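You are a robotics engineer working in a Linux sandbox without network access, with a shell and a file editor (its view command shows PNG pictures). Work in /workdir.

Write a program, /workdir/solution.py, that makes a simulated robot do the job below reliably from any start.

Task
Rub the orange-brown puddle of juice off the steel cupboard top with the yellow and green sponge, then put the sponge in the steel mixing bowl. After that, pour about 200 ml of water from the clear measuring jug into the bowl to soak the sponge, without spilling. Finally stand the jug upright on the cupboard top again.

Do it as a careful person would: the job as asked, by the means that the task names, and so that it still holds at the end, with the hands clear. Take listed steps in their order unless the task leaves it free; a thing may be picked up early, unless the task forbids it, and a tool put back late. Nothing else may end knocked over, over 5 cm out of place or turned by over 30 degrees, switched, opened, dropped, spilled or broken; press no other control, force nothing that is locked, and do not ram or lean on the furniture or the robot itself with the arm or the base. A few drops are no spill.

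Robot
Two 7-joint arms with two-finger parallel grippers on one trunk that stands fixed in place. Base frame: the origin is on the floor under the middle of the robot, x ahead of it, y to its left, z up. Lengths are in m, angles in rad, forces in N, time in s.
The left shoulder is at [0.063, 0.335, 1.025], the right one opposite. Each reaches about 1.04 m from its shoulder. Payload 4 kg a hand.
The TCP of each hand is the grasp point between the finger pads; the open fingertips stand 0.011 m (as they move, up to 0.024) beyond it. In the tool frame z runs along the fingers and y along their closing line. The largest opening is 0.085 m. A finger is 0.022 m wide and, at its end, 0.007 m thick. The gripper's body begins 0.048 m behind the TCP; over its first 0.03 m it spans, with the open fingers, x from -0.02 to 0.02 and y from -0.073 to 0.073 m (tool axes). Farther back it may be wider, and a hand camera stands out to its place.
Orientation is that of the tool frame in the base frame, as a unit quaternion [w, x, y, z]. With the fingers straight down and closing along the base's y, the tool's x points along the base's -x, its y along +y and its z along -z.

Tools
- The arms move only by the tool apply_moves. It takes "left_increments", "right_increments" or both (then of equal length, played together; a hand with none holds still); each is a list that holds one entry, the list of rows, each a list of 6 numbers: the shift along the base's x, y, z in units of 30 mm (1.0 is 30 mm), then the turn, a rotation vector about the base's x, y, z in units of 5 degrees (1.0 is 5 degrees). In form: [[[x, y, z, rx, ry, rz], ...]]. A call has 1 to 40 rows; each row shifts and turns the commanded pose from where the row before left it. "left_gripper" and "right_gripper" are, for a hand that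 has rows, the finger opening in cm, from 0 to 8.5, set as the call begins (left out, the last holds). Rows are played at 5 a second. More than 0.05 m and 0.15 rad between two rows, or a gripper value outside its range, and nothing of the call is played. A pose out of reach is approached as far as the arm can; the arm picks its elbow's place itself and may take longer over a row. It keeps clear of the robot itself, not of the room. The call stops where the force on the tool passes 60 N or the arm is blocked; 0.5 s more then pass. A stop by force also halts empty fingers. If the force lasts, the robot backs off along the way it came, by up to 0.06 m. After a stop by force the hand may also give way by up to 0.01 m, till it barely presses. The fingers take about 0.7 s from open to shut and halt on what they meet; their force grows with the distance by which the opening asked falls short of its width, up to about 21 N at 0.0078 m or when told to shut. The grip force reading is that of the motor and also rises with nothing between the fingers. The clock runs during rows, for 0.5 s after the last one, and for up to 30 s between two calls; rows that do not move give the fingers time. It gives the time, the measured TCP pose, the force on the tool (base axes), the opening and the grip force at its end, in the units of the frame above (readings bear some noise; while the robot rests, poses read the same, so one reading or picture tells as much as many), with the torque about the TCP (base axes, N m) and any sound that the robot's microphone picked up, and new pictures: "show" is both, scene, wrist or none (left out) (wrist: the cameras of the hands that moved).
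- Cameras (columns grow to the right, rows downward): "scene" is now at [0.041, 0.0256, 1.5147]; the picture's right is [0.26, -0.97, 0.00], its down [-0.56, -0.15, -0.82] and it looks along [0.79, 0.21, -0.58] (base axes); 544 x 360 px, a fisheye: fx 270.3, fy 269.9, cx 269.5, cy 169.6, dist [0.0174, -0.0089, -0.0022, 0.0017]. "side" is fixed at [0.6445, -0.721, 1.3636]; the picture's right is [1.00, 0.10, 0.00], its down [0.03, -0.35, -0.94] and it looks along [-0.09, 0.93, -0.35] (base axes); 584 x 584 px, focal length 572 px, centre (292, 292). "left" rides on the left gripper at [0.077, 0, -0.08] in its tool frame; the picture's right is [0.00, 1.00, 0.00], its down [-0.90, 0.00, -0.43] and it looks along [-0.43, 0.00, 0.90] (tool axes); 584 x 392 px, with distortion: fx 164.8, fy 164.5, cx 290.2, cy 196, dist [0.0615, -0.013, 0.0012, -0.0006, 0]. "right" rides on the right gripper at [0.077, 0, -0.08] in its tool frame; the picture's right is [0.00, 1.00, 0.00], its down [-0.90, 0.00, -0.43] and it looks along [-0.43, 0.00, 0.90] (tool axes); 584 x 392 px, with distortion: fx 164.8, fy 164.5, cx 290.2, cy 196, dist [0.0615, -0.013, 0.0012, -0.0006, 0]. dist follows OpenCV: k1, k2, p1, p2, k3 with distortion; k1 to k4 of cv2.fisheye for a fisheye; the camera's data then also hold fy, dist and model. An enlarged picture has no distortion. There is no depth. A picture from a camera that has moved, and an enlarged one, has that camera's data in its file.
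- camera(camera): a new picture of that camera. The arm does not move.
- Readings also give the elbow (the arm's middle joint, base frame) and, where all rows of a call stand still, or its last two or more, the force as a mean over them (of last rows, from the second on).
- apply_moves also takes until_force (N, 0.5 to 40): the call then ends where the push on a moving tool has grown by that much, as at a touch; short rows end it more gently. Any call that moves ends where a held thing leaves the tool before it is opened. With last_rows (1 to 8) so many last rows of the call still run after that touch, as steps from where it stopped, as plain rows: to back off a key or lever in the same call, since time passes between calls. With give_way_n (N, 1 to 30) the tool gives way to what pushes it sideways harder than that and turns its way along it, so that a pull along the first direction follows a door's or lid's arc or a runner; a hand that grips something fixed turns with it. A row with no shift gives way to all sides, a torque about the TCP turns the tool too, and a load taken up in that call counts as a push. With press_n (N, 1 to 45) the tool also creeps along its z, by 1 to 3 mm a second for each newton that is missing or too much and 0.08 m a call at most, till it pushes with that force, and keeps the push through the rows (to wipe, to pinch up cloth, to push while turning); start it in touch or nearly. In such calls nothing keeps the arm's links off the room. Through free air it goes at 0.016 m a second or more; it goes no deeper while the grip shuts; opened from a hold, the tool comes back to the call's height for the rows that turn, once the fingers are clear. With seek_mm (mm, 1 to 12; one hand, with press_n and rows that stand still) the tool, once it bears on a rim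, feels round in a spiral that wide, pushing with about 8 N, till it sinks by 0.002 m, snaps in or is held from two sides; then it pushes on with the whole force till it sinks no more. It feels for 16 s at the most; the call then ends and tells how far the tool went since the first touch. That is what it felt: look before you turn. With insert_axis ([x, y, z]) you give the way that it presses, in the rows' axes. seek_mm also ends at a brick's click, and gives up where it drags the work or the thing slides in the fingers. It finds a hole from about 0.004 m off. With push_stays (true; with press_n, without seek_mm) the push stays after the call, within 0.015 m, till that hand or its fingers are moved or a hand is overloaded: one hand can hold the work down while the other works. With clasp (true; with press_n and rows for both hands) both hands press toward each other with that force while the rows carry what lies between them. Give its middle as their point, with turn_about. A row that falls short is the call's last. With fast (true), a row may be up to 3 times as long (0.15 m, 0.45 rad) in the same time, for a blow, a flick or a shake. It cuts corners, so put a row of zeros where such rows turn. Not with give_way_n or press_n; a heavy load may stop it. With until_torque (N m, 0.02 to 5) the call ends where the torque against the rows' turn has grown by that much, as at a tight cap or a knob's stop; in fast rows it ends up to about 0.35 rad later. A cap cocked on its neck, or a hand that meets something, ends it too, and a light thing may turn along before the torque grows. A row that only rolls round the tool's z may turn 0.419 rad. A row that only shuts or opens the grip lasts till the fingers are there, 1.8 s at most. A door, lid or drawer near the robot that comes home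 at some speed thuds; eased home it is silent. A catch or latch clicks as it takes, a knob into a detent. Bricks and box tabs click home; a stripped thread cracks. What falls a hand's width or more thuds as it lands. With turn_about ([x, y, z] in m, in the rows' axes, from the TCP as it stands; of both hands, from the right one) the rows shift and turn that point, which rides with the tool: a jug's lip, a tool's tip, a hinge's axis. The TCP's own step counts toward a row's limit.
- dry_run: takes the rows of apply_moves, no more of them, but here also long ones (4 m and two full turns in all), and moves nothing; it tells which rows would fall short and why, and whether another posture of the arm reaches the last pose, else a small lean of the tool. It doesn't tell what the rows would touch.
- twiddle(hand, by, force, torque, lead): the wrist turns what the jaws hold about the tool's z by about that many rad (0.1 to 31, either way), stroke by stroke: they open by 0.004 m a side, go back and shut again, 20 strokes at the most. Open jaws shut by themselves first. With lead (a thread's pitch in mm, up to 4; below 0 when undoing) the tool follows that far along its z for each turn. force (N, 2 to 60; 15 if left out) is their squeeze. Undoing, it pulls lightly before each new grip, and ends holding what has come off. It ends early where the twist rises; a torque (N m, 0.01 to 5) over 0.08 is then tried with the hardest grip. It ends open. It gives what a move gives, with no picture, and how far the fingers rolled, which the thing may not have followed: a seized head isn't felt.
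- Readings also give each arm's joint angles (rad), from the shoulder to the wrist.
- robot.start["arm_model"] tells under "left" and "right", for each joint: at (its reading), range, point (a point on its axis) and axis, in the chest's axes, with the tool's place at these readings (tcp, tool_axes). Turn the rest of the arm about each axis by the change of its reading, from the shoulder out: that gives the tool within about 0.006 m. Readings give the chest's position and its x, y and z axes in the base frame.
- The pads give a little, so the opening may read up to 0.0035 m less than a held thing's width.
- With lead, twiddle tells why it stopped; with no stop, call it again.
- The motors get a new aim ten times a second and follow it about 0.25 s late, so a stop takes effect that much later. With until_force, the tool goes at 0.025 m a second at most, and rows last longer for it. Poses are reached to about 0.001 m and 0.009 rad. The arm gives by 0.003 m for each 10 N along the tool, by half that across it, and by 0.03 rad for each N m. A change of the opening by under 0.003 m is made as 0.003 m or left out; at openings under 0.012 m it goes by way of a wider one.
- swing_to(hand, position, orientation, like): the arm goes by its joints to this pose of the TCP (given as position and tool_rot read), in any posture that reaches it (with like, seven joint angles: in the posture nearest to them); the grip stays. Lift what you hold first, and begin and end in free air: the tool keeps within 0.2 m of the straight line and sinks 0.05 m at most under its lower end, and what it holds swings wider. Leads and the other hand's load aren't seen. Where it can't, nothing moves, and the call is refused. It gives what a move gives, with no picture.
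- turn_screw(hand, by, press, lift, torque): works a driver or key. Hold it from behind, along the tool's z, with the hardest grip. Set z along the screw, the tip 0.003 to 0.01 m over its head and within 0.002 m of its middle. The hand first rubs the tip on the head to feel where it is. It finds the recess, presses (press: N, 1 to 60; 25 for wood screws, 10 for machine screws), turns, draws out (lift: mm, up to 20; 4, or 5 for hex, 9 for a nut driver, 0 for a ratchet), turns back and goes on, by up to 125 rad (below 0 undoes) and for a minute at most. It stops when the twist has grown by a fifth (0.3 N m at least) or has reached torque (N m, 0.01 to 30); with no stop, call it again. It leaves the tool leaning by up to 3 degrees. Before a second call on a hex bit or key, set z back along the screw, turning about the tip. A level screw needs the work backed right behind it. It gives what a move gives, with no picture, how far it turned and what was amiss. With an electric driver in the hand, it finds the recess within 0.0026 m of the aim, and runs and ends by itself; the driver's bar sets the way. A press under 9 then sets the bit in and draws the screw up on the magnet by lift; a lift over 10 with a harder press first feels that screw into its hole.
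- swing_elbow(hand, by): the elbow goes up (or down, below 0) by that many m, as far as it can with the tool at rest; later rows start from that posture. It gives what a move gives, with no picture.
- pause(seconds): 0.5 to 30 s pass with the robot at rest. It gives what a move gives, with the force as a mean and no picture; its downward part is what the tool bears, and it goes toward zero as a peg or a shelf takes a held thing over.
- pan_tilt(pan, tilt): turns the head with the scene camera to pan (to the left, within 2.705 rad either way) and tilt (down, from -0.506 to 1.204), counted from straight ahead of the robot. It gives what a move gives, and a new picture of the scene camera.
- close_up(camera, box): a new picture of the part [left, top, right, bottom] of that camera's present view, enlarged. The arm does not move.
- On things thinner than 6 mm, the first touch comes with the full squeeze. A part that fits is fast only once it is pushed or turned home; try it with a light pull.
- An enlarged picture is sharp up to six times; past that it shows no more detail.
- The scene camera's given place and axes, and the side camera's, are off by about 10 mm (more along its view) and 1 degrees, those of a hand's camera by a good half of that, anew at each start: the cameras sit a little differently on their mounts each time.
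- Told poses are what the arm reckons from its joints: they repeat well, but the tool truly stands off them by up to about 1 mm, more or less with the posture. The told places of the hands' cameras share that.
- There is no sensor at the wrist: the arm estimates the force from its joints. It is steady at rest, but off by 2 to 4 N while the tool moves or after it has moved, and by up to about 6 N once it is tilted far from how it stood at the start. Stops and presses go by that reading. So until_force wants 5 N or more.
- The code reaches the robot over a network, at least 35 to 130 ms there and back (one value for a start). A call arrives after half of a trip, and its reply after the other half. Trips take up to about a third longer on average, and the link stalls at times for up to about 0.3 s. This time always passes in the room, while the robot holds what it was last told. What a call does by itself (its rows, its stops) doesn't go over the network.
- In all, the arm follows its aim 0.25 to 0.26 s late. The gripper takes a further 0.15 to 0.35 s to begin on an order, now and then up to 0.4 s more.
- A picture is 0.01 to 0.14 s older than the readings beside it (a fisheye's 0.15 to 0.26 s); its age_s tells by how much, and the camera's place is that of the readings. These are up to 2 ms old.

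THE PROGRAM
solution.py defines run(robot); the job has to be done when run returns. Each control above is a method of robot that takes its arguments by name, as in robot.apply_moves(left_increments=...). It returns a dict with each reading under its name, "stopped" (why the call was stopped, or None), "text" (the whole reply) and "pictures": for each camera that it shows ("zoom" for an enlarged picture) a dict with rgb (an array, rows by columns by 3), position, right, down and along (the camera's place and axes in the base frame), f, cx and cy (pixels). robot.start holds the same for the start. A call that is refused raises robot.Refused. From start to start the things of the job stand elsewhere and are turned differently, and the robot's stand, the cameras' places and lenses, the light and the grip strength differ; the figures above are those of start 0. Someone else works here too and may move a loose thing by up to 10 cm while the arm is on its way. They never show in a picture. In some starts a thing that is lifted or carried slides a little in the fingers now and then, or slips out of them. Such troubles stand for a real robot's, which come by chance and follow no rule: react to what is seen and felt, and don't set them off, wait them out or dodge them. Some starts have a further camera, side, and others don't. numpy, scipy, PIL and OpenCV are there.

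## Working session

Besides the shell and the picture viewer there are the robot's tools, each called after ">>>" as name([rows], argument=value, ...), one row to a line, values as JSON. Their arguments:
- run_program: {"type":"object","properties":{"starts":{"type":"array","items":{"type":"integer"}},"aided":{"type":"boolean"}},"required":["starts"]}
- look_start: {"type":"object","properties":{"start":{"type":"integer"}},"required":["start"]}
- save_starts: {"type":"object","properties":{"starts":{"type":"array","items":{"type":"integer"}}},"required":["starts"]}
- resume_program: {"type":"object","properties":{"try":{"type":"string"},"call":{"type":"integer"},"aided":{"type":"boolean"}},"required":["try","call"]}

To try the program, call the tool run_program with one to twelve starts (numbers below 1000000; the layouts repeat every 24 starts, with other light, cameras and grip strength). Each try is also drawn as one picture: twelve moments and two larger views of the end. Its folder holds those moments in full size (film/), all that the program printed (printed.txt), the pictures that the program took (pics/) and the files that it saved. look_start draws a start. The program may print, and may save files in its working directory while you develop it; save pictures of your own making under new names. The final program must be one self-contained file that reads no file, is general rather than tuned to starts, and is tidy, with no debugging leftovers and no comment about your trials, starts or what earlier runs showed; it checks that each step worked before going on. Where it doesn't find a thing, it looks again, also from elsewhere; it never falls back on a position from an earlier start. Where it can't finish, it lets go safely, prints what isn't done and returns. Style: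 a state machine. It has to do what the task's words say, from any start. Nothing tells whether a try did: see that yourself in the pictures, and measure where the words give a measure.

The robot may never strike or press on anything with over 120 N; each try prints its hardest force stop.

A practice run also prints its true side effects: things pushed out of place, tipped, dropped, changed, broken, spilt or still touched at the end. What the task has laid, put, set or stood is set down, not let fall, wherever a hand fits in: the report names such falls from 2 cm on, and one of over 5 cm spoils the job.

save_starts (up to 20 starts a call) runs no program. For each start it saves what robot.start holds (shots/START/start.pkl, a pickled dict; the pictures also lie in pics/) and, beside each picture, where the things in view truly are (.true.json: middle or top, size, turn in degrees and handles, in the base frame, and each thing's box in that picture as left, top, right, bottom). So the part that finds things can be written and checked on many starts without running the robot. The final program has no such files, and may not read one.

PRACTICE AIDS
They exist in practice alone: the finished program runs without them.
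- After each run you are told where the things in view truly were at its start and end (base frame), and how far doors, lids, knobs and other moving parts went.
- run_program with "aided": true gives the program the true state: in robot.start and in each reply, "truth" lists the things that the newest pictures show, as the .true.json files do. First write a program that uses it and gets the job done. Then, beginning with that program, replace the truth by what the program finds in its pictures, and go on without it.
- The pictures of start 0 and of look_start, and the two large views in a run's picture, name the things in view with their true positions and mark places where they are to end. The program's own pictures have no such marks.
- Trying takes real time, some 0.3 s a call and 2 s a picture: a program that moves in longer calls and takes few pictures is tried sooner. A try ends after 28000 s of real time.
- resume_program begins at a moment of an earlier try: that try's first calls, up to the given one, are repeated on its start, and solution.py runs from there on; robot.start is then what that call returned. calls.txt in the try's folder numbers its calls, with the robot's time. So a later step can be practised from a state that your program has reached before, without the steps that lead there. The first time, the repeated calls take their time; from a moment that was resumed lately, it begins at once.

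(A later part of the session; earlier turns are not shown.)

```bash
cd /workdir && awk '/== fetch_sponge/{p=1} /== wipe/{exit} p' runs/049_start57/log.txt | grep -v 'picture\|swing' | cut -c1-150; echo; awk '/== turn_jug/{p=1} /== survey/{if(p)exit} p' runs/049_start64/log.txt | grep -v picture | sed 's/level [0-9.]* //; s/centre \[[^]]*\]//' | cut -c1-150 | head -16; echo; awk '/CHAOS drop/{p=1} p' runs/049_start201678/log.txt | grep '^sponge\|^bowl\|== \(grip_sponge\|carry\|recover\)\|truth: sponge' | cut -c1-130 | head -48
```

```text
== fetch_sponge  t=30 call=14
sponge scene fit 0.92 at [0.828 0.362 0.9  ] yaw -110 size [0.09  0.06  0.032] err [4.5 3.7]
CHAOS ('sponge', False) [-53.5  60.7   0. ] -4
== grip_sponge  t=49 call=17
sponge left fit 0.93 at [0.823 0.361 0.9  ] yaw -110 size [0.09  0.06  0.032] err [0.1 2.5]
   #19 52.4 apply l n=4  p=[0.728 0.342 1.135] w=0.0851 g=0.1 F=[0. 2. 1.] q=[ 0.1   0.78 -0.04  0.45  0.31  1.67  2.06] 
== grip_sponge  t=52 call=19
sponge left fit 0.94 at [0.824 0.36  0.9  ] yaw -111 size [0.09  0.06  0.032] err [1.1 1.7]
   #21 55.6 apply l n=6  p=[0.808 0.344 0.984] w=0.0851 g=0.0 F=[-2.  1.  0.] q=[ 0.08  1.03 -0.04  0.44  0.31  1.44  2.02] 
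== grip_sponge  t=56 call=21
sponge left fit 0.69 at [0.832 0.342 0.9  ] yaw -16 size [0.09  0.06  0.032] err [  8.7 -16.5]
   #23 62.2 apply l n=18  p=[0.722 0.35  1.13 ] w=0.0851 g=0.0 F=[0. 0. 1.] q=[-0.13  0.5  -0.01  1.06 -0.22  1.11  0.46] 
== grip_sponge  t=62 call=23
sponge left fit 0.96 at [0.824 0.359 0.9  ] yaw -106 size [0.09  0.06  0.032] err [0.5 1.4]
   #25 67.4 apply l n=13  p=[0.726 0.331 1.131] w=0.0851 g=0.0 F=[ 0.  0. -0.] q=[ 0.39  0.72  0.52  0.71  0.09  1.46 -1.13] 
== grip_sponge  t=67 call=25
sponge left fit 0.90 at [0.821 0.358 0.9  ] yaw -107 size [0.09  0.06  0.032] err [-1.8  0.1]
   #27 71.0 apply l n=6  p=[0.802 0.334 0.98 ] w=0.0851 g=0.1 F=[-2.  0.  0.] q=[ 0.33  0.98  0.49  0.68  0.04  1.25 -1.2 ] 
== grip_sponge  t=71 call=27
sponge left fit 0.94 at [0.822 0.359 0.9  ] yaw -105 size [0.09  0.06  0.032] err [-0.5  1.3]
   #29 72.8 apply l n=2  p=[0.803 0.334 0.981] w=0.0851 g=0.0 F=[-2.  1. -0.] q=[ 0.32  1.    0.5   0.64  0.04  1.28 -1.22] 
   #30 76.0 apply l n=13 {'until_force': 12} p=[0.824 0.36  0.927] w=0.0851 g=0.1 F=[-0.  0.  1.] q=[ 0.27  1.08  0.49  0.63  0.03  1.2  -1.22] 
   #31 79.1 apply l n=7 {'left_gripper': np.float64(2.82)} p=[0.825 0.359 0.932] w=0.0300 g=13.3 F=[-2. -0.  5.] q=[ 0.28  1.07  0.49  0.63  0.03  1.2
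   truth: sponge [0.827, 0.358, 0.917] -> [0.824, 0.36, 0.943] yaw None
   #32 80.6 apply l n=5  p=[0.821 0.36  0.963] w=0.0296 g=10.9 F=[-2. -0. -1.] q=[ 0.26  1.06  0.49  0.56  0.03  1.29 -1.2 ] 
== go_on  t=81 call=32

== turn_jug  t=269 call=105
jug right [ 0.637 -0.811  0.899] yaw -42.0 tilt 0.5 fit 0.58 (521 ml) wfit 0.72 | moved [-0.7  2.7 -0.9] [-0.4 -0.3 -0.9] | err handle [ 1.9 -0.3 -1.3
   #108 271.9 apply r n=5  p=[ 0.555 -0.802  1.164] w=0.0320 g=0.0 F=[ 1. -0. -0.] q=[-0.7   0.42  0.01  1.17  0.16  0.87 -0.26] 
== turn_jug  t=272 call=108
jug right [ 0.638 -0.808  0.9  ] yaw -40.7 tilt 0.3 fit 0.68 (575 ml) wfit 0.76 | moved [ 1.1  3.1 -0.1] [ 0.3 -0.2  1.3] | err handle [ 1.1  0.4 -0.4
   #111 274.8 apply r n=5  p=[ 0.647 -0.726  1.163] w=0.0320 g=0.0 F=[ 1. -2. -0.] q=[-0.47  0.51  0.03  1.03  0.3   0.96 -0.49] 
== turn_jug  t=275 call=111
jug right [ 0.637 -0.808  0.899] yaw -41.8 tilt 0.1 fit 0.55 (567 ml) wfit 0.73 | moved [-0.7  0.4 -0.6] [ 0.  -0.1 -1.1] | err handle [ 1.9  2.5 -0.8
   #114 277.6 apply r n=5  p=[ 0.555 -0.799  1.164] w=0.0320 g=0.1 F=[ 0. -0. -1.] q=[-0.71  0.42 -0.01  1.18  0.17  0.86 -0.26] 
== turn_jug  t=278 call=114
jug right [ 0.638 -0.808  0.899] yaw -39.6 tilt 0.4 fit 0.69 (574 ml) wfit 0.76 | moved [ 0.3 -0.5 -0.6] [ 0.3 -0.3  2.2] | err handle [-0.6 -1.  -1.1
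   #117 280.5 apply r n=5  p=[ 0.645 -0.726  1.163] w=0.0320 g=0.1 F=[-0. -2. -1.] q=[-0.48  0.51  0.03  1.04  0.27  0.95 -0.45] 
== turn_jug  t=280 call=117
jug right [ 0.638 -0.808  0.899] yaw -41.6 tilt 0.1 fit 0.55 (563 ml) wfit 0.73 | moved [-0.2  0.4 -0.7] [ 0.  -0.1 -1.9] | err handle [ 1.7  1.9 -0.9
   #120 283.3 apply r n=4  p=[ 0.675 -0.761  1.089] w=0.0320 g=0.1 F=[ 0. -1. -0.] q=[-0.48  0.64  0.06  1.05  0.28  0.81 -0.5 ] 
   #121 286.3 apply r n=12 {'until_force': 12} p=[ 0.683 -0.771  1.034] w=0.0320 g=0.0 F=[ 1. -0.  1.] q=[-0.49  0.7   0.06  1.12  0.32  0.7  -0.56] 

   truth: sponge [0.557, 0.13, 1.078] -> [0.565, 0.161, 0.916] yaw None
== recover  t=114 call=45
bowl scene [0.653 0.31  0.9  ] fit 0.71 seen 25440.00 err [4.2 1.4]
sponge scene fit 0.89 at [0.571 0.161 0.9  ] yaw -68 size [0.09  0.06  0.032] err [5.6 0.4]
== grip_sponge  t=146 call=54
sponge right fit 0.95 at [0.566 0.164 0.9  ] yaw -67 size [0.09  0.06  0.032] err [1.1 2.9]
== grip_sponge  t=149 call=56
sponge right fit 0.83 at [0.609 0.423 0.9  ] yaw -48 size [0.09  0.032 0.06 ] err [ 44.1 262.5]
== recover  t=149 call=57
bowl scene [0.652 0.31  0.9  ] fit 0.68 seen 25440.00 err [3.1 0.9]
sponge scene fit 0.90 at [0.569 0.161 0.9  ] yaw -67 size [0.09  0.06  0.032] err [4.  0.3]
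== grip_sponge  t=178 call=68
sponge right fit 0.94 at [0.567 0.163 0.9  ] yaw -67 size [0.09  0.06  0.032] err [1.7 1.9]
== grip_sponge  t=181 call=70
sponge right fit 0.84 at [0.609 0.422 0.9  ] yaw -46 size [0.09  0.032 0.06 ] err [ 44.2 260.9]
== recover  t=181 call=71
bowl scene [0.652 0.31  0.9  ] fit 0.68 seen 25440.00 err [3.1 1.1]
sponge scene fit 0.90 at [0.569 0.162 0.9  ] yaw -69 size [0.09  0.06  0.032] err [3.9 1.2]
== grip_sponge  t=211 call=82
sponge right fit 0.95 at [0.566 0.164 0.9  ] yaw -68 size [0.09  0.06  0.032] err [1.5 2.8]
== grip_sponge  t=213 call=84
sponge right fit 0.85 at [0.612 0.434 0.9  ] yaw -31 size [0.09  0.032 0.06 ] err [ 47.4 273.5]
== recover  t=213 call=85
bowl scene [0.652 0.31  0.9  ] fit 0.68 seen 25440.00 err [3.4 1. ]
sponge scene fit 0.90 at [0.569 0.162 0.9  ] yaw -65 size [0.09  0.06  0.032] err [3.5 1.3]
== grip_sponge  t=244 call=97
sponge right fit 0.95 at [0.566 0.164 0.9  ] yaw -68 size [0.09  0.06  0.032] err [1.2 3.2]
== grip_sponge  t=247 call=99
sponge right fit 0.90 at [0.607 0.436 0.9  ] yaw -53 size [0.09  0.032 0.06 ] err [ 41.7 274.7]
== recover  t=247 call=100
bowl scene [0.652 0.31  0.9  ] fit 0.69 seen 25440.00 err [3.4 1. ]
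sponge scene fit 0.89 at [0.569 0.163 0.9  ] yaw -67 size [0.09  0.06  0.032] err [4.4 2. ]
== grip_sponge  t=276 call=111
sponge right fit 0.93 at [0.567 0.164 0.9  ] yaw -71 size [0.09  0.06  0.032] err [2. 3.]
== grip_sponge  t=278 call=113
sponge right fit 0.83 at [0.57  0.161 0.9  ] yaw -72 size [0.09  0.06  0.032] err [4.6 0.3]
   truth: sponge [0.569, 0.164, 0.916] -> [0.567, 0.164, 0.945] yaw None
   truth: sponge [0.567, 0.164, 0.945] -> [0.547, -0.007, 0.957] yaw None
   truth: sponge [0.547, -0.007, 0.957] -> [0.547, -0.008, 0.941] yaw None
   truth: sponge [0.547, -0.008, 0.941] -> [0.547, -0.008, 0.917] yaw None
bowl scene [0.651 0.309 0.9  ] fit 0.70 seen 25440.00 err [ 2.2 -0.1]
sponge scene fit 0.96 at [ 0.552 -0.01   0.9  ] yaw -89 size [0.09  0.06  0.032] err [ 4.3 -0.4]
== grip_sponge  t=327 call=131
sponge left fit 0.96 at [ 0.549 -0.009  0.9  ] yaw -90 size [0.09  0.06  0.032] err [0.6 1. ]
== grip_sponge  t=330 call=133
sponge left fit 0.97 at [ 0.549 -0.011  0.9  ] yaw -89 size [0.09  0.06  0.032] err [ 0.8 -1.1]
   truth: sponge [0.549, -0.011, 0.916] -> [0.548, -0.011, 0.942] yaw None
   truth: sponge [0.548, -0.011, 0.942] -> [0.651, 0.309, 1.079] yaw None
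```

```bash
cd /workdir; ls; wc -l src/*.py; cat build.py
```

```text
_all.py
brief.py
build.py
data.py
dev.py
exp
final_043.py
lib.py
mont.py
moved.py
pics
runs
shots
solution.py
src
src_033
src_042
start0
summ.py
v
  235 src/a_geometry.py
  227 src/b_vision.py
  144 src/b_vision2.py
  235 src/c_planning.py
  325 src/c_routes.py
  185 src/d_driver.py
   91 src/e_eyes.py
  423 src/f_states.py
 1865 total
"""build.py          -> final solution.py (NOTE lines stripped)
   build.py dev ...  -> with dev hooks and further files"""
import sys,glob,re
src=''.join(open(p).read() for p in sorted(glob.glob('/workdir/src/*.py')))
if sys.argv[1:2]==['dev']:
    src+=''.join(open(p).read() for p in ['/workdir/dev.py']+sys.argv[2:])
else:
    src=re.sub(r'(?m)^ *NOTE\(.*\n','',src)
compile(src,'solution.py','exec')
open('/workdir/solution.py','w').write(src)
print(len(src.splitlines()),'lines')
```

```bash
cd /workdir; cat src/f_states.py
```

```text
# ------------------------------------------------------------------ the state machine

STEPS = ("wipe the juice up", "put the sponge in the bowl", "pour the water", "stand the jug on the top")
WIPED, STOWED, POURED, STOOD = STEPS
SPONGE_SQUASH = 0.47                        # the share of the sponge's width to which the fingers close
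HELD = {"sponge": (Body.squeeze, 2.0, 50.0), "jug": (Body.width, 0.005, 0.018), "rim": (Body.width, 0.001, 0.012)}
FIRM = {"sponge": (Body.squeeze, 7.0, 50.0), "jug": (Body.width, 0.008, 0.0125)}    # a reading, its least and most
STEADY = dict(step=0.018, spin=0.055)       # the pace with water in the hand
RUB_FORCE = 8.0
FIRST_POUR_ML, POUR_MARGIN_ML, POUR_TOLERANCE_ML = 135.0, 3.0, 14.0
MOST_VISITS, MOST_WIPES, MOST_SNAGS, MOST_GRIPS = 30, 4, 3, 6


class Job:
    """What is known and done so far. Each state is a method that returns the next state."""

    def __init__(self, robot):
        self.world = World()
        self.body = Body(robot, self.world)
        self.planner = Planner(self.body.arms, self.world)
        self.eyes = Eyes(self.body, self.planner)
        self.done, self.visits, self.giving_up = set(), collections.Counter(), False
        self.hand, self.opening = HANDS[0], OPEN        # the hand at work, and how wide it lets go
        self.held, self.hold = None, None               # what it holds, and how
        self.taken_at = None        # the tool's pose where it took that
        self.snags = 0              # setbacks since then
        self.grips = collections.Counter()              # how often each thing was taken
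        self.view = None            # the head's picture from the last survey
        self.puddle = None          # where the juice was at first
        self.juice = None           # what is still to be wiped
        self.sponge = None
        self.jug_home = None        # where the jug is to be stood
        self.jug_goals = None       # poses to which it may be turned
        self.full = None            # what it held before the first pour
        self.volume = None          # what it held when it was last read
        self.azimuth = None         # the way in which it pours
        self.last_tilt = None       # how far it was tilted in the last pour, if that ran to its end
        self.sag = 0.2 * DEG        # how much of the hand's tilt is lost on the jug
        self.just_poured = False    # whether there was a pour since it was last read

    def enter(self, state):
        """Runs one state and returns the next, or None at the end."""
        NOTE('state', state.__name__, self)
        self.visits[state] += 1
        if self.visits[state] > MOST_VISITS:
            return None if self.giving_up else self.give_up
        try:
            return state()
        except Setback as setback:
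            print(f"{state.__name__}: {setback}")
            return self.give_up if isinstance(setback, Missing) and not self.giving_up else self.recover

    # ---- what the states have in common

    def joints(self):
        return self.body.joints(self.hand)

    def pose(self):
        return self.body.pose(self.hand)

    def move(self, *poses, **options):
        self.body.move(self.hand, poses, **options)

    def reads(self, reading, least, most):
        return least < reading(self.body, self.hand) < most

    def holds(self, thing):
        return self.reads(*HELD[thing])

    def has_slid(self):
        """Whether the held thing sits so badly that it is to be set down and taken anew, while that may still help."""
        return not self.reads(*FIRM[self.held]) and self.grips[self.held] < MOST_GRIPS

    def check_held(self):
        if not self.holds(self.held):
            raise Setback(f"the {self.held} is no longer in the hand")

    def check_firm(self):
        self.check_held()
        if self.has_slid():
            raise Setback(f"the {self.held} has slid in the fingers")

    def go_for(self, plan, opening):
        """Brings the plan's hand to where it first looks at the thing."""
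        self.hand, self.opening = plan.hand, opening
        self.body.take_up(plan)
        self.body.grip(self.hand, opening)

    def reach_in(self, plan, close_look=True):
        """Puts the fingers around the thing if they are in line with it; else brings them in line for another look."""
        high, near, grasp = plan.poses[:3]
        last_look = near if close_look else high
        if self.pose().is_near(last_look, 0.012, 8 * DEG):
            self.move(near, rest=1, within=0.003)
            self.move(grasp, step=0.005, until_force=12, within=0.004)
            return True
        on_the_way = any(self.pose().is_near(pose, 0.04, 20 * DEG) for pose in (high, near))
        self.move(last_look if on_the_way else high, rest=1)
        return False

    def close_on(self, thing, opening=SHUT):
        self.taken_at, self.snags = self.pose(), 0
        self.grips[thing] += 1
        self.body.grip(self.hand, opening)
        if not self.holds(thing):
            raise Setback(f"the fingers missed the {thing}")

    def set_down(self, pose, opening):
        """Lowers the load till it touches, about at that pose of the tool, and lets go."""
        self.move(pose.shifted(UP * 0.025), **STEADY)
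        self.check_held()
        for _ in range(2):
            if not self.body.feel_down(self.hand, pose.shifted(-UP * 0.006), 6) or self.pose().p[2] < pose.p[2] + 0.005:
                break
        self.body.grip(self.hand, opening)
        self.held = None

    def poured(self):
        return 0.0 if self.full is None else self.full - self.volume

    def bowl_was_moved(self):
        thought, self.world.bowl = self.world.bowl, self.eyes.bowl_again(self.hand)
        return level_distance(thought, self.world.bowl) > 0.025

    def withdraw(self):
        """Takes the empty hand out from among the things."""
        here = self.pose()
        if here.p[2] < TOP_Z + 0.19:
            plan = best_plan(self.planner.withdraw(self.hand, self.joints(), self.opening))
            free, high = plan.poses if plan else (here.back(0.07), here.back(0.07).shifted(UP * 0.12))
            self.move(free, step=0.012)
            self.move(high)

    # ---- getting to know the place

    def begin(self):
        for hand in HANDS:
            self.eyes.calibrate_hand(hand, self.body.now["pictures"][hand])
        return self.look_around

    def look_around(self):
        for hand in HANDS:
            self.body.park(hand)
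            if self.body.camera_fix[hand] is None:
                self.eyes.calibrate_hand(hand, self.body.picture(hand))
        self.view, self.world.top = self.eyes.top()
        self.world.posts = find_posts(self.view, self.world.top)
        self.juice = self.eyes.search("juice", find_puddle, self.view)
        return self.measure_puddle

    def measure_puddle(self):
        self.eyes.calibrate_head(self.juice.mean(0))
        self.puddle = self.juice = self.eyes.search("juice", find_puddle, self.body.look_at(self.juice.mean(0)))
        NOTE('puddle', self.puddle.mean(0), len(self.puddle))
        return self.survey

    def survey(self):
        """With both hands empty and out of the way, sees where everything stands."""
        world, view = self.world, self.eyes.head_view()
        world.top = find_top(view) or world.top
        world.posts, world.bare, self.view = find_posts(view, world.top), find_bare(view, world.top), view
        NOTE('top', world.top)
        world.jug = self.eyes.search("jug", self.eyes.find_jug, view).upright
        if POURED in self.done:
            self.done.add(STOOD)
            return self.finish
        world.bowl = self.eyes.search("bowl", find_bowl, view)
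        if self.juice is None and STOWED not in self.done and sponge_in_bowl(view, world.top, world.bowl):
            self.done.add(STOWED)
        return self.fetch_jug if STOWED in self.done else self.fetch_sponge

    def go_on(self):
        """Picks the next state by what the hand holds."""
        if self.held == "jug":
            return self.stand_jug
        if self.held == "sponge":
            if self.giving_up or self.has_slid():
                return self.lay_sponge
            return self.stow_sponge if self.juice is None else self.wipe
        if self.giving_up:
            return self.finish
        return self.look_around if self.puddle is None else self.survey

    # ---- the sponge

    def fetch_sponge(self):
        sponge = self.eyes.search("sponge", find_sponge, self.view)
        plans = [plan for hand in HANDS for plan in self.planner.fetch_sponge(hand, sponge, self.juice)]
        self.go_for(needed(plans, "reach the sponge"), OPEN)
        return self.grip_sponge

    def grip_sponge(self):
        self.sponge = find_sponge(self.body.look(self.hand), self.world.top)
        if self.sponge is None:
            raise Setback("the sponge is not before the hand")
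        plan = needed(self.planner.fetch_sponge(self.hand, self.sponge, self.juice, self.joints()), "take the sponge")
        if not self.reach_in(plan):
            return self.grip_sponge
        self.close_on("sponge", SPONGE_SQUASH * self.sponge.size[1])
        self.held, self.hold = "sponge", plan.hold
        self.move(plan.poses[3], step=0.015, rest=2)
        self.check_held()
        return self.go_on

    def wipe(self):
        self.eyes.glance_around()
        plan = best_plan(self.planner.wipe(self.hand, self.joints(), self.hold, self.sponge.size[0], self.juice))
        if plan is None:
            return self.lay_sponge
        self.move(*plan.poses[:2])
        self.check_firm()
        self.move(plan.strokes[0].shifted(UP * 0.005), step=0.02, within=0.015)
        self.body.rub(self.hand, plan.strokes, RUB_FORCE)
        self.move(plan.poses[-1], step=0.02, within=0.015)
        return self.check_top

    def check_top(self):
        self.check_held()
        middle = self.puddle.mean(0)
        plan = best_plan(self.planner.uncover(self.hand, self.joints(), self.hold, middle))
        if plan is not None:
            self.move(*plan.poses)
        view = self.body.enlarge(self.body.look_at(middle), middle + circle(0.12, 0, 12))
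        patches = find_juice(view, self.world.top, 0.06)
        left = [patch for patch in patches if level_distance(patch.mean(0), middle) < 0.1]
        NOTE('left', [len(patch) for patch in left], view.sees(view.project(self.puddle)).mean())
        if sum(map(len, left)) > 8:
            self.juice = np.vstack(left)
        elif view.sees(view.project(self.puddle)).mean() > 0.9:
            self.done.add(WIPED)
        if WIPED in self.done or self.visits[self.check_top] >= MOST_WIPES:
            self.juice = None
            self.world.bare = np.vstack([self.world.bare, self.puddle[::len(self.puddle) // 6]])
        self.check_held()
        return self.go_on

    def stow_sponge(self):
        plan = best_plan(self.planner.stow(self.hand, self.joints(), self.hold))
        if plan is None or (plan.cost > RELAY_COST and not self.visits[self.lay_sponge]):
            return self.lay_sponge
        self.move(*plan.poses[:2], rest=1)
        self.check_held()
        if self.bowl_was_moved():
            return self.go_on
        plan = needed(self.planner.stow(self.hand, self.joints(), self.hold), "put the sponge in the bowl")
        self.move(plan.poses[1])
        self.set_down(plan.poses[2], OPEN)
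        self.move(plan.poses[4], step=0.025, rest=1)
        if sponge_in_bowl(self.body.look(self.hand), self.world.top, self.world.bowl):
            self.done.add(STOWED)
        return self.go_on

    def lay_sponge(self):
        """Lays the sponge on the top, to be taken anew by the hand that suits best."""
        plan = needed(self.planner.relay(self.hand, self.joints(), self.hold, self.sponge.size), "lay the sponge down")
        self.move(*plan.poses[:2])
        self.set_down(plan.poses[2], OPEN)
        self.move(plan.poses[4])
        return self.go_on

    # ---- the jug

    def see_jug(self):
        jug = self.eyes.jug_again(self.body.look(self.hand))
        if jug is None:
            raise Setback("the jug is not before the hand")
        self.world.jug = jug.upright
        return jug

    def fetch_jug(self):
        plan = best_plan([plan for hand in HANDS for plan in self.planner.take_handle(hand, self.world.jug)])
        if plan is None or (plan.cost > AWKWARD and not self.visits[self.fetch_rim]):
            return self.fetch_rim
        self.go_for(plan, AT_HANDLE)
        return self.grip_jug

    def fetch_rim(self):
        self.jug_goals = self.planner.handy_poses(self.world.jug)
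        plans = [plan for hand in HANDS for plan in self.planner.shift_jug(hand, self.world.jug, self.jug_goals)]
        if not plans and self.visits[self.fetch_rim] == 1:
            return self.fetch_jug
        self.go_for(needed(plans, "reach the jug"), AT_RIM)
        return self.turn_jug

    def turn_jug(self):
        """Draws the jug nearer by its rim and turns it, so that its handle can be taken."""
        jug = self.see_jug().upright
        plan = needed(self.planner.shift_jug(self.hand, jug, self.jug_goals, self.joints()), "take the jug's rim")
        if not self.reach_in(plan, close_look=False):
            return self.turn_jug
        self.close_on("rim")
        self.move(*[pose.shifted(UP * 0.003) for pose in plan.poses[2:-2]], plan.poses[-3], step=0.007, spin=0.05)
        self.body.grip(self.hand, AT_RIM)
        self.world.jug = plan.goal
        self.move(*plan.poses[-2:], step=0.02)
        return self.go_on

    def grip_jug(self):
        """Reads the water in the standing jug and, while more is to be poured, takes it by its handle."""
        jug = self.see_jug()
        if jug.water_fit < CLEAR_FIT:
            raise Setback("the jug's water is not to be seen")
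        self.volume, self.just_poured = water_volume(jug.level), False
        NOTE('gauge', self.volume, jug.water_fit)
        if self.poured() > POUR_ML - POUR_TOLERANCE_ML:
            self.done.add(POURED)
            self.withdraw()
            return self.go_on
        self.planner.slant = np.clip(brim_tilt(self.volume) - 20 * DEG, 0, SLANT)
        plan = needed(self.planner.take_handle(self.hand, jug.upright, self.joints()), "take the jug's handle")
        if not self.reach_in(plan):
            return self.grip_jug
        self.body.grip(self.hand, SNUG)
        self.move(plan.poses[3], step=0.004, within=0.004)
        self.close_on("jug")
        self.held, self.hold = "jug", plan.hold
        self.jug_home = jug.upright.shifted(plan.pull)
        self.move(*plan.poses[4:6], step=0.01, spin=0.045)
        return self.carry_jug

    def carry_jug(self):
        self.check_firm()
        plan = needed(self.planner.pour(self.hand, self.joints(), self.hold), "pour with this grip")
        self.azimuth = plan.azimuth
        self.move(*plan.poses[:2], **STEADY)
        self.check_firm()
        return self.carry_jug if self.bowl_was_moved() else self.pour

    def pour(self):
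        """Tilts the jug till it holds no more than is to stay in it, and brings it back.

        The first pour stays well short. What each pour leaves tells how the tilt has to be corrected;
        it is raised only little by little, as water can't be taken back.
        """
        def tilt():
            return (self.pose() * self.hold.inverse()).tilt

        def tilt_to(end, **options):
            tilts = np.linspace(tilt(), end, int(abs(end - tilt()) / (3 * DEG)) + 2)
            self.move(*[self.planner.pouring(self.hold, self.azimuth, angle) for angle in tilts], **options)

        if self.last_tilt is not None:
            self.sag = min(self.last_tilt - brim_tilt(self.volume), self.sag + 0.5 * DEG)
        self.full, self.last_tilt, self.just_poured = self.full or self.volume, None, True
        wanted = FIRST_POUR_ML if self.poured() < FIRST_POUR_ML - 35 else POUR_ML - POUR_MARGIN_ML
        peak = brim_tilt(self.full - wanted) + self.sag
        NOTE('pour', self.full, self.volume, wanted, self.sag / DEG, peak / DEG)
        try:
            tilt_to(brim_tilt(self.volume) + self.sag - 5 * DEG, **STEADY)
            self.check_firm()
            tilt_to(peak - 1.2 * DEG, spin=0.015, rest=5)
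            tilt_to(peak, spin=0.008, rest=18)
            self.last_tilt = tilt()
            NOTE('peak', self)
        finally:
            tilt_to(self.planner.slant, **STEADY)
        return self.stand_jug

    def stand_jug(self):
        self.check_held()
        plan = needed(self.planner.stand_jug(self.hand, self.joints(), self.hold, self.jug_home), "stand the jug down")
        self.move(*plan.poses[:2], **STEADY)
        self.set_down(plan.poses[2], SNUG)
        self.world.jug = plan.goal
        self.move(*[pose.shifted(-UP * 0.003) for pose in plan.poses[2:4]], step=0.005)     # lets a leaning jug settle
        self.move(plan.poses[4], step=0.012, opening=AT_HANDLE, rest=3)
        if self.just_poured and not self.giving_up:
            return self.grip_jug
        self.withdraw()
        return self.go_on

    # ---- setbacks and the end

    def recover(self):
        """Keeps what is still held; else frees the hand. From now on other routes get their chance."""
        self.planner.whim += 0.3
        self.snags += 1
        if not (self.held and self.holds(self.held)):
            self.held = None
            self.body.grip(self.hand, self.opening)
            self.withdraw()
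        self.body.raise_elbow(self.hand)
        return self.put_back if self.held and self.snags > MOST_SNAGS else self.go_on

    def put_back(self):
        """The last resort: sets what is held down where it was taken."""
        arm = self.body.arms[self.hand]
        self.move(*[arm.in_reach(raised(pose, self.hold, OVER_ALL)) for pose in (self.pose(), self.taken_at)], **STEADY)
        self.set_down(self.taken_at, self.opening)
        self.move(self.pose().level_back(0.05), step=0.005)
        self.withdraw()
        return self.go_on

    def give_up(self):
        self.giving_up = True
        self.visits.clear()
        return self.recover

    def finish(self):
        for hand in HANDS:
            self.body.park(hand)
        return None


def needed(plans, purpose):
    """The best of the plans; there has to be one."""
    if not plans:
        raise Setback(f"no way to {purpose}")
    return best_plan(plans)


def run(robot):
    job = Job(robot)
    state = job.begin
    while state is not None:
        state = job.enter(state)
    if POURED in job.done:
        print(f"Poured about {job.poured():.0f} ml.")
    for step in STEPS:
        if step not in job.done:
            print("Not done:", step)
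```

```bash
cd /workdir; cat src/a_geometry.py src/b_vision.py
```

```text
"""Wipe up the juice, put the sponge in the bowl, pour 200 ml on it, stand the jug down.

Parts: geometry and cameras, finding things, planning, driving the robot, the state machine.
Lengths are in m and angles in rad, in the base frame; volumes are in ml.
"""
import collections
import functools
import itertools

import cv2
import numpy as np
from scipy import ndimage
from scipy.optimize import brentq, least_squares
from scipy.spatial.transform import Rotation

# ------------------------------------------------------------------ sizes of the things

TOP_Z = 0.90                                # the cupboard top
TOP_LENGTH, TOP_DEPTH, TOP_APRON = 1.59, 0.576, 0.03
SPONGE = np.array([0.090, 0.060, 0.032])
SPONGE_GREEN = 0.008                        # the green layer begins so far above the middle
BOWL_R, BOWL_H = 0.128, 0.125
BOWL_WALL = np.array([[0.0, 0.004], [0.045, 0.004], [0.075, 0.020], [0.100, 0.048],
                      [0.115, 0.085], [0.122, 0.122], [0.130, 0.125]])   # radius, height

# The jug's frame: origin under its axis, x toward the spout, z up.
JUG_H, JUG_RIM_R = 0.144, 0.060
JUG_OUTSIDE, JUG_INSIDE = (0.057, 0.0510), (0.0435, 0.0495)     # radius as a polynomial of the height
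JUG_FLOOR = 0.005
JUG_LIP = np.array([0.072, 0.0, JUG_H])
SPOUT_HALF_ANGLE = 0.58
HANDLE_HALF_WIDTH, HANDLE_HALF_THICKNESS = 0.011, 0.0054
HANDLE_LINE = np.array([(-r, 0, 0.132) for r in np.linspace(0.063, 0.085, 6)] + [(-0.0924, 0, 0.126)]
                       + [(-0.0922 - 0.0365 * z, 0, z) for z in np.linspace(0.118, 0.035, 20)])

# The edges of an open finger's pad that its hand's camera sees, in mm in the tool frame.
PAD_EDGES = [((11.4, 42.5, -26.9), (11.4, 42.5, 4)), ((11.4, 47.7, -26.9), (11.4, 47.7, 4)),
             ((-11.9, 42.5, -26.9), (-11.9, 42.5, 2)), ((-5, 42.5, 11.3), (5, 42.5, 11.3)),
             ((-10, 42.5, -25.5), (10, 42.5, -25.5)), ((11.4, 43.5, -26.9), (11.4, 46.7, -26.9)),
             ((9.4, 43.5, 9.5), (9.4, 46.7, 9.5))]

POUR_ML = 200.0
HEAD = np.array([0.0, 0.0, 1.53])           # the point that the head turns about
HANDS = ("left", "right")
UP = np.array([0.0, 0.0, 1.0])
DEG = np.pi / 180


# ------------------------------------------------------------------ geometry

def unit(v):
    v = np.asarray(v, float)
    return v / np.maximum(np.linalg.norm(v, axis=-1, keepdims=True), 1e-12)


def heading(angle):
    """Level unit vector(s) at this angle from the base's x."""
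    angle = np.asarray(angle, float)
    return np.stack([np.cos(angle), np.sin(angle), np.zeros_like(angle)], -1)


def bearing(v):
    return np.arctan2(v[..., 1], v[..., 0])


def wrap(angle, period=2 * np.pi):
    return (angle + period / 2) % period - period / 2


def turn(vector):
    """Rotation matrix of a rotation vector."""
    return Rotation.from_rotvec(np.asarray(vector, float)).as_matrix()


def turn_of(matrix):
    """Rotation vector of a rotation matrix."""
    return Rotation.from_matrix(matrix).as_rotvec()


def at_height(point, z):
    return np.array([point[0], point[1], z], float)


def level_distance(a, b):
    return float(np.hypot(a[0] - b[0], a[1] - b[1]))


def circle(radius, z, count):
    return heading(np.linspace(0, 2 * np.pi, count, endpoint=False)) * radius + UP * z


class Pose:
    """A place and its axes (as columns)."""

    def __init__(self, p, R=None):
        self.p = np.asarray(p, float)
        self.R = np.eye(3) if R is None else np.asarray(R, float)

    def __mul__(self, other):
        return Pose(self.R @ other.p + self.p, self.R @ other.R)

    def inverse(self):
        return Pose(-self.R.T @ self.p, self.R.T)

    def apply(self, points):
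        return np.asarray(points, float) @ self.R.T + self.p

    def shifted(self, shift):
        return Pose(self.p + shift, self.R)

    def back(self, distance):
        """Drawn back along its own z."""
        return Pose(self.p - distance * self.R[:, 2], self.R)

    def level_back(self, distance):
        """Drawn back like that, but kept at its height."""
        return Pose(at_height(self.back(distance).p, self.p[2]), self.R)

    def angle_to(self, other):
        return float(np.arccos(np.clip((np.sum(self.R * other.R) - 1) / 2, -1, 1)))

    def is_near(self, other, distance, angle):
        return np.linalg.norm(self.p - other.p) < distance and self.angle_to(other) < angle

    @property
    def yaw(self):
        return float(bearing(self.R[:, 0]))

    @property
    def tilt(self):
        return float(np.arccos(np.clip(self.R[2, 2], -1, 1)))


def standing(place, yaw):
    """The pose of a thing that stands upright on the top."""
    return Pose(at_height(place, TOP_Z), turn(UP * yaw))


def aim(azimuth, pitch):
    """Tool axes that point along azimuth and down by pitch, the camera on the upper side."""
    z = heading(azimuth) * np.cos(pitch) - UP * np.sin(pitch)
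    x = heading(azimuth) * np.sin(pitch) + UP * np.cos(pitch)
    return np.column_stack([x, np.cross(z, x), z])


# ------------------------------------------------------------------ cameras

class View:
    """One picture with its camera. `fix` corrects the camera's told place, in its own axes."""

    def __init__(self, picture, camera, fix=None):
        self.camera = camera
        self.rgb = np.ascontiguousarray(picture["rgb"], np.uint8)
        self.height, self.width = self.rgb.shape[:2]
        axes = np.column_stack([picture["right"], picture["down"], picture["along"]])
        self.told = Pose(picture["position"], turn(turn_of(axes)))
        self.pose = self.told if fix is None else self.told * fix
        self.f = np.array([picture["f"], picture.get("fy", picture["f"])], float)
        self.centre = np.array([picture["cx"], picture["cy"]], float)
        self.model = picture.get("model")
        self.dist = np.array(picture.get("dist", np.zeros(5)), float)
        self.hidden = np.zeros((self.height, self.width), bool)    # covered by the robot
        self.grey = cv2.cvtColor(self.rgb, cv2.COLOR_RGB2GRAY).astype(np.float32)
        self.pixels = np.dstack(np.meshgrid(np.arange(self.width), np.arange(self.height)))

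    def _bend(self, x, y):
        k1, k2, p1, p2, k3 = self.dist
        r2 = np.minimum(x * x + y * y, 3.6)
        scale = 1 + r2 * (k1 + r2 * (k2 + r2 * k3))
        return scale, 2 * p1 * x * y + p2 * (r2 + 2 * x * x), p1 * (r2 + 2 * y * y) + 2 * p2 * x * y

    def _fisheye_scale(self, angle):
        return 1 + sum(k * angle ** (2 * i + 2) for i, k in enumerate(self.dist))

    def project(self, points):
        """Pixels of points; far outside the picture for what the camera can't see."""
        q = (np.asarray(points, float) - self.pose.p) @ self.pose.R
        x, y, z = q[..., 0], q[..., 1], q[..., 2]
        if self.model == "fisheye":
            r = np.maximum(np.hypot(x, y), 1e-9)
            angle = np.arctan2(r, z)
            scale = angle * self._fisheye_scale(np.minimum(angle, 1.3)) / r
            x, y = x * scale, y * scale
        else:
            x, y = x / np.maximum(z, 1e-4), y / np.maximum(z, 1e-4)
            if self.model == "radial":
                scale, dx, dy = self._bend(x, y)
                x, y = x * scale + dx, y * scale + dy
        pixels = np.stack([x, y], -1) * self.f + self.centre
        return np.where((z > 0.005)[..., None], np.clip(pixels, -9000, 9000), -9000.0)

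    def rays(self, pixels):
        u, v = np.moveaxis((np.asarray(pixels, float) - self.centre) / self.f, -1, 0)
        x, y, z = u, v, np.ones_like(u)
        if self.model == "fisheye":
            angle = bent = np.maximum(np.hypot(u, v), 1e-9)
            for _ in range(6):
                angle = bent / self._fisheye_scale(angle)
            x, y, z = u * np.sin(angle) / bent, v * np.sin(angle) / bent, np.cos(angle)
        elif self.model == "radial":
            for _ in range(10):
                scale, dx, dy = self._bend(x, y)
                x, y = (u - dx) / scale, (v - dy) / scale
        return unit(np.stack([x, y, z], -1) @ self.pose.R.T)

    def on_level(self, pixels, z):
        """Where the pixels' rays meet the level plane at z."""
        rays = self.rays(pixels)
        return self.pose.p + rays * ((z - self.pose.p[2]) / np.minimum(rays[..., 2], -1e-3))[..., None]

    def sample(self, image, pixels):
        """Values of an image of this view's size at any array of pixels."""
        flat = pixels.reshape(-1, 2).astype(np.float32)
        grid = np.resize(flat, (-(-len(flat) // 1024), 1024, 2))
        values = cv2.remap(image, grid, None, cv2.INTER_LINEAR, borderMode=cv2.BORDER_REPLICATE)
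        return values.reshape((-1,) + image.shape[2:])[:len(flat)].reshape(pixels.shape[:-1] + image.shape[2:])

    def sees(self, pixels):
        """Which pixels lie in the picture and are not covered by the robot."""
        u, v = np.moveaxis(np.rint(pixels).astype(int), -1, 0)
        inside = (u >= 2) & (u < self.width - 2) & (v >= 2) & (v < self.height - 2)
        return inside & ~self.hidden[np.clip(v, 0, self.height - 1), np.clip(u, 0, self.width - 1)]

    def pixel_size(self, point):
        """The length that a pixel covers at that point."""
        return float(np.linalg.norm(np.asarray(point) - self.pose.p) / self.f[0])

    def hide(self, centres, radii):
        """Marks the pixels whose rays meet one of these spheres."""
        v, u = np.mgrid[0:self.height:4, 0:self.width:4]
        rays = self.rays(np.stack([u + 1.5, v + 1.5], -1))
        offsets = centres - self.pose.p
        reach = np.sqrt(np.maximum((offsets ** 2).sum(1) - radii ** 2, 1e-6))
        met = (rays @ offsets.T > reach).any(-1)
        self.hidden |= np.kron(met, np.ones((4, 4), bool))[:self.height, :self.width]


# ------------------------------------------------------------------ finding things

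BOWL_RIM = circle(BOWL_R - 0.004, BOWL_H - 0.006, 72)


def climb(score, best, spread, rounds=12, count=100):
    """Evolution strategy: the values near `best` that score highest, and their score."""
    rng = np.random.default_rng(0)
    mean, cover = np.asarray(best, float), np.diag(np.square(spread))
    for _ in range(rounds):
        tries = np.vstack([best, rng.multivariate_normal(mean, cover, count, method="eigh")])
        scores = score(tries)
        elite = tries[np.argsort(-scores)[:count // 7]]
        cover = 0.3 * cover + 0.7 * (elite - mean).T @ (elite - mean) / len(elite)
        best, mean = elite[0], elite.mean(0)
    return best, float(scores.max())


def best_of(score, tries):
    scores = np.concatenate([score(tries[i:i + 1000]) for i in range(0, len(tries), 1000)])
    return tries[scores.argmax()]


def grid(*axes):
    return np.stack(np.meshgrid(*axes, indexing="ij"), -1).reshape(-1, len(axes))


def around(middle, reach, step):
    return middle + np.arange(-round(reach / step), round(reach / step) + 1) * step


def on_top(top, points, margin=0.0):
    local = top.inverse().apply(points)
    return (np.abs(local[..., 0] - TOP_DEPTH / 2) < TOP_DEPTH / 2 + margin) \
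        & (np.abs(local[..., 1]) < TOP_LENGTH / 2 + margin)


def places_on_top(top, step):
    return top.apply(grid(np.arange(0, TOP_DEPTH, step), around(0, TOP_LENGTH / 2, step), [0]))


def tints(view, top):
    """Two pictures: how much redder than green, and greener than blue, than the steel it is."""
    logs = np.log(cv2.GaussianBlur(view.rgb.astype(np.float32), (0, 0), 0.7) + 4)
    ratios = logs[..., :2] - logs[..., 1:]
    steel = (view.grey > 60) & ~view.hidden
    flat = steel & on_top(top, view.on_level(view.pixels, TOP_Z), -0.02)
    ratios -= np.median(ratios[flat if flat.sum() > 2000 else steel], axis=0)
    ratios[view.hidden | (view.grey < 25)] = 0
    return ratios[..., 0], ratios[..., 1]


def blobs(mask, least):
    """The connected parts of a mask with at least so many pixels, the largest first."""
    labels, _ = ndimage.label(mask)
    sizes = np.bincount(labels.ravel())[1:]
    return [labels == i + 1 for i in np.argsort(-sizes) if sizes[i] >= least]


class Lines:
    """How clearly an edge or a thin line runs through each place of a view, and which way."""

    def __init__(self, view, blur, faintest=2.0):
        self.view = view
        smooth = cv2.GaussianBlur(np.log(view.grey + 10), (0, 0), min(blur, 1.0))
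        gx, gy = cv2.Scharr(smooth, -1, 1, 0), cv2.Scharr(smooth, -1, 0, 1)
        power = gx * gx + gy * gy
        grain = np.median(power[~view.hidden & (view.grey > 25)])
        field = np.dstack([gy * gy - gx * gx, -2 * gx * gy]) / (power + faintest ** 2 * grain)[..., None]
        self.field = cv2.GaussianBlur(field.astype(np.float32), (0, 0), blur)

    def support(self, points, tangents):
        """For each point of a curve: 1 on a clear line along it, 0 on none or where unseen."""
        pixels = self.view.project(points)
        dx, dy = np.moveaxis(unit(self.view.project(points + 0.0005 * tangents) - pixels), -1, 0)
        field = self.view.sample(self.field, pixels)
        return (field[..., 0] * (dx * dx - dy * dy) + field[..., 1] * 2 * dx * dy) * self.view.sees(pixels)


def find_top(view):
    """The top's pose, by the step from bright steel to the dark cupboard under its front edge."""
    bright = cv2.GaussianBlur(np.log(view.grey + 10), (0, 0), 1.0)

    def step(points, toward):
        inner, outer = view.project(points + 0.02 * toward), view.project(points - 0.02 * toward)
        seen = view.sees(inner) & view.sees(outer) & (view.sample(view.grey, outer) > 12)
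        return np.clip(view.sample(bright, inner) - view.sample(bright, outer), -0.5, 0.5) * seen

    def front(tries):
        inward = heading(tries[:, :1])
        along = np.cross(UP, inward) * np.linspace(-0.7, 0.7, 60)[:, None]
        return step(inward * tries[:, 1:, None] + along + UP * (TOP_Z - TOP_APRON), inward).mean(1)

    rough = best_of(front, grid(around(0, np.pi, 2 * DEG), np.arange(0.25, 0.9, 0.015)))
    (angle, distance), contrast = climb(front, rough, [1 * DEG, 0.01], 6)
    if contrast < 0.15:
        return None
    edge = standing(heading(angle) * distance, angle)
    shifts = around(0, 0.3, 0.005)
    ends = edge.apply(grid(np.linspace(0.02, 0.3, 15), shifts + TOP_LENGTH / 2, [0]))
    return edge.shifted(edge.R[:, 1] * shifts[step(ends, -edge.R[:, 1]).reshape(15, -1).sum(0).argmax()])


def sponge_in_bowl(view, top, bowl):
    pixels = view.project(bowl + grid(around(0, 0.06, 0.002), around(0, 0.06, 0.002), [0.035]))
    covered = (view.sample(sponge_colours(view, top).astype(np.float32), pixels) > 0.5) & view.sees(pixels)
    NOTE('inbowl', view.camera, covered.sum() * 0.002 ** 2 / (SPONGE[0] * SPONGE[1]))
    return covered.sum() * 0.002 ** 2 > 0.4 * SPONGE[0] * SPONGE[1]


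def find_juice(view, top, faintest=0.11):
    """The orange-brown patches on the top, the largest first, each as places 2 mm apart."""
    red, yellow = tints(view, top)
    orange = ((red + yellow > faintest) & (yellow > 0.5 * red) & (yellow < 2.3 * red)).astype(np.float32)
    places = places_on_top(top, 0.002).reshape(len(np.arange(0, TOP_DEPTH, 0.002)), -1, 3)
    pixels = view.project(places)
    return [places[patch] for patch in blobs((view.sample(orange, pixels) > 0.5) & view.sees(pixels), 4)]


def find_puddle(view, top):
    """The largest patch of juice that is wholly in view and clear of the things along the wall, or None."""
    for patch in find_juice(view, top):
        middle = patch.mean(0)
        if len(patch) > 300 and top.inverse().apply(middle)[0] < TOP_DEPTH - 0.15 \
                and view.sees(view.project(middle + 1.25 * (patch - middle))).all():
            return patch
    return None


class Sponge:
    """Where the sponge lies: its middle, the way of its long side, its length, width and height."""

    def __init__(self, pose, size):
        self.pose, self.size = pose, size


def sponge_colours(view, top):
    """1 where the view is green, 2 where it is yellow."""
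    red, yellow = tints(view, top)
    return 1 * ((red < -0.12) & (yellow > 0.07)) + 2 * ((yellow > 0.26) & (red >= -0.12) & (red < 0.4 * yellow))


def find_sponge(view, top):
    """Fits a green and yellow block, lying on any of its sides, to the colours in the view."""
    colours = sponge_colours(view, top)
    places = view.on_level(view.pixels, TOP_Z + 0.02)
    best, found = 0.5, None
    for blob in blobs(ndimage.binary_closing((colours > 0) & on_top(top, places, 0.05), iterations=2), 40)[:5]:
        middle = np.median(places[blob], axis=0)
        near = np.flatnonzero((np.linalg.norm(places - middle, axis=-1) < 0.13) & ~view.hidden)
        near = near[np.random.default_rng(0).permutation(len(near))[:3000]]
        rays, seen = view.rays(view.pixels.reshape(-1, 2)[near]), colours.ravel()[near]
        for lying in ([0, 0, 0], [np.pi, 0, 0], [np.pi / 2, 0, 0], [0, np.pi / 2, 0]):
            size = np.abs(turn(lying)) @ SPONGE

            def agreement(tries):
                axes = turn(tries[:, 2:] * UP) @ turn(lying)
                eye = (view.pose.p - np.insert(tries[:, :2], 2, TOP_Z + size[2] / 2, 1))[:, None] @ axes
                ways = (rays @ axes).astype(np.float32) + 1e-9
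                to_middle, across = -eye.astype(np.float32) / ways, SPONGE.astype(np.float32) / 2 / np.abs(ways)
                enter, leave = (to_middle - across).max(-1), (to_middle + across).min(-1)
                drawn = (enter < leave) * np.where(eye[..., 2] + enter * ways[..., 2] > SPONGE_GREEN, 1, 2)
                both = (drawn > 0) & (seen > 0)
                return (both.sum(1) + (both & (drawn == seen)).sum(1)) / 2 / ((drawn > 0) | (seen > 0)).sum(1)

            rough = best_of(agreement, grid(middle[:1], middle[1:2], around(0, np.pi, 15 * DEG)))
            (x, y, yaw), fit = climb(agreement, rough, [0.008, 0.008, 10 * DEG], 8, 42)
            if fit > best:
                if size[1] > size[0]:
                    best, found = fit, Sponge(standing([x, y], yaw + np.pi / 2), size[[1, 0, 2]])
                else:
                    best, found = fit, Sponge(standing([x, y], yaw), size)
            if best > 0.8:
                NOTE('sponge', view.camera, found, best)
                return found
    NOTE('sponge', view.camera, found, best)
    return found


def fit_rim(views, places):
    """Fits the ring of the bowl's rim to the views, near one of the places. Gives its place and its summed support."""
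    def rim(width, least_blur):
        pixels = [view.pixel_size(view.on_level(view.centre, TOP_Z + BOWL_H)) for view in views]
        every = [Lines(view, max(width / pixel, least_blur), 4.0) for view, pixel in zip(views, pixels)]
        return lambda tries: sum(lines.support(np.insert(tries, 2, TOP_Z, 1)[:, None] + BOWL_RIM,
                                               np.cross(UP, BOWL_RIM)).mean(1) for lines in every)

    place, support = climb(rim(0.003, 1.2), best_of(rim(0.005, 2.0), places[:, :2]), [0.004, 0.004], 6, 42)
    NOTE('bowl', '+'.join(v.camera for v in views), at_height(place, TOP_Z), support, len(places))
    return at_height(place, TOP_Z), support


def find_bowl(view, top):
    place, support = fit_rim([view], places_on_top(top, 0.006))
    seen = view.sees(view.project(place + BOWL_RIM)).mean()
    return place if support > 0.47 * max(seen, 0.75) else None


def find_bowl_again(views, thought):
    """The bowl's place, or None. Fainter signs will do where it was thought to be than elsewhere."""
    def within(reach):
        return fit_rim(views, thought + grid(around(0, reach, 0.005), around(0, reach, 0.005), [0]))

    (here, for_here), (anywhere, for_anywhere) = within(0.005), within(0.13)
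    if for_here > max(0.75 * for_anywhere, 0.22):
        return here
    return anywhere if for_anywhere > 0.45 else None


def find_posts(view, top):
    """The coloured things that stand along the wall, each as a place, a radius and its top's height."""
    rays = view.rays(view.pixels)
    reach = (TOP_DEPTH - 0.1 - top.inverse().apply(view.pose.p)[0]) / np.maximum(rays @ top.R[:, 0], 0.05)
    points = view.pose.p + rays * reach[..., None]
    high = (points[..., 2] > TOP_Z + 0.04) & (points[..., 2] < TOP_Z + 0.4) & on_top(top, points)
    coloured = ndimage.binary_closing(high & (np.hypot(*tints(view, top)) > 0.12), iterations=2)
    return [(points[blob].mean(0), 0.07, points[blob][:, 2].max() + 0.01) for blob in blobs(coloured, 15)]


def find_bare(view, top):
    """Places with nothing but steel to be seen for a hand's width around."""
    places = places_on_top(top, 0.03)
    pixels = view.project(places[:, None] + np.vstack([circle(r, 0, 16) for r in (0.02, 0.045, 0.07)]))
    plain = (view.sample(np.hypot(*tints(view, top)), pixels) < 0.1) & view.sees(pixels)
    return places[plain.all(1) & on_top(top, places, -0.08)]
```

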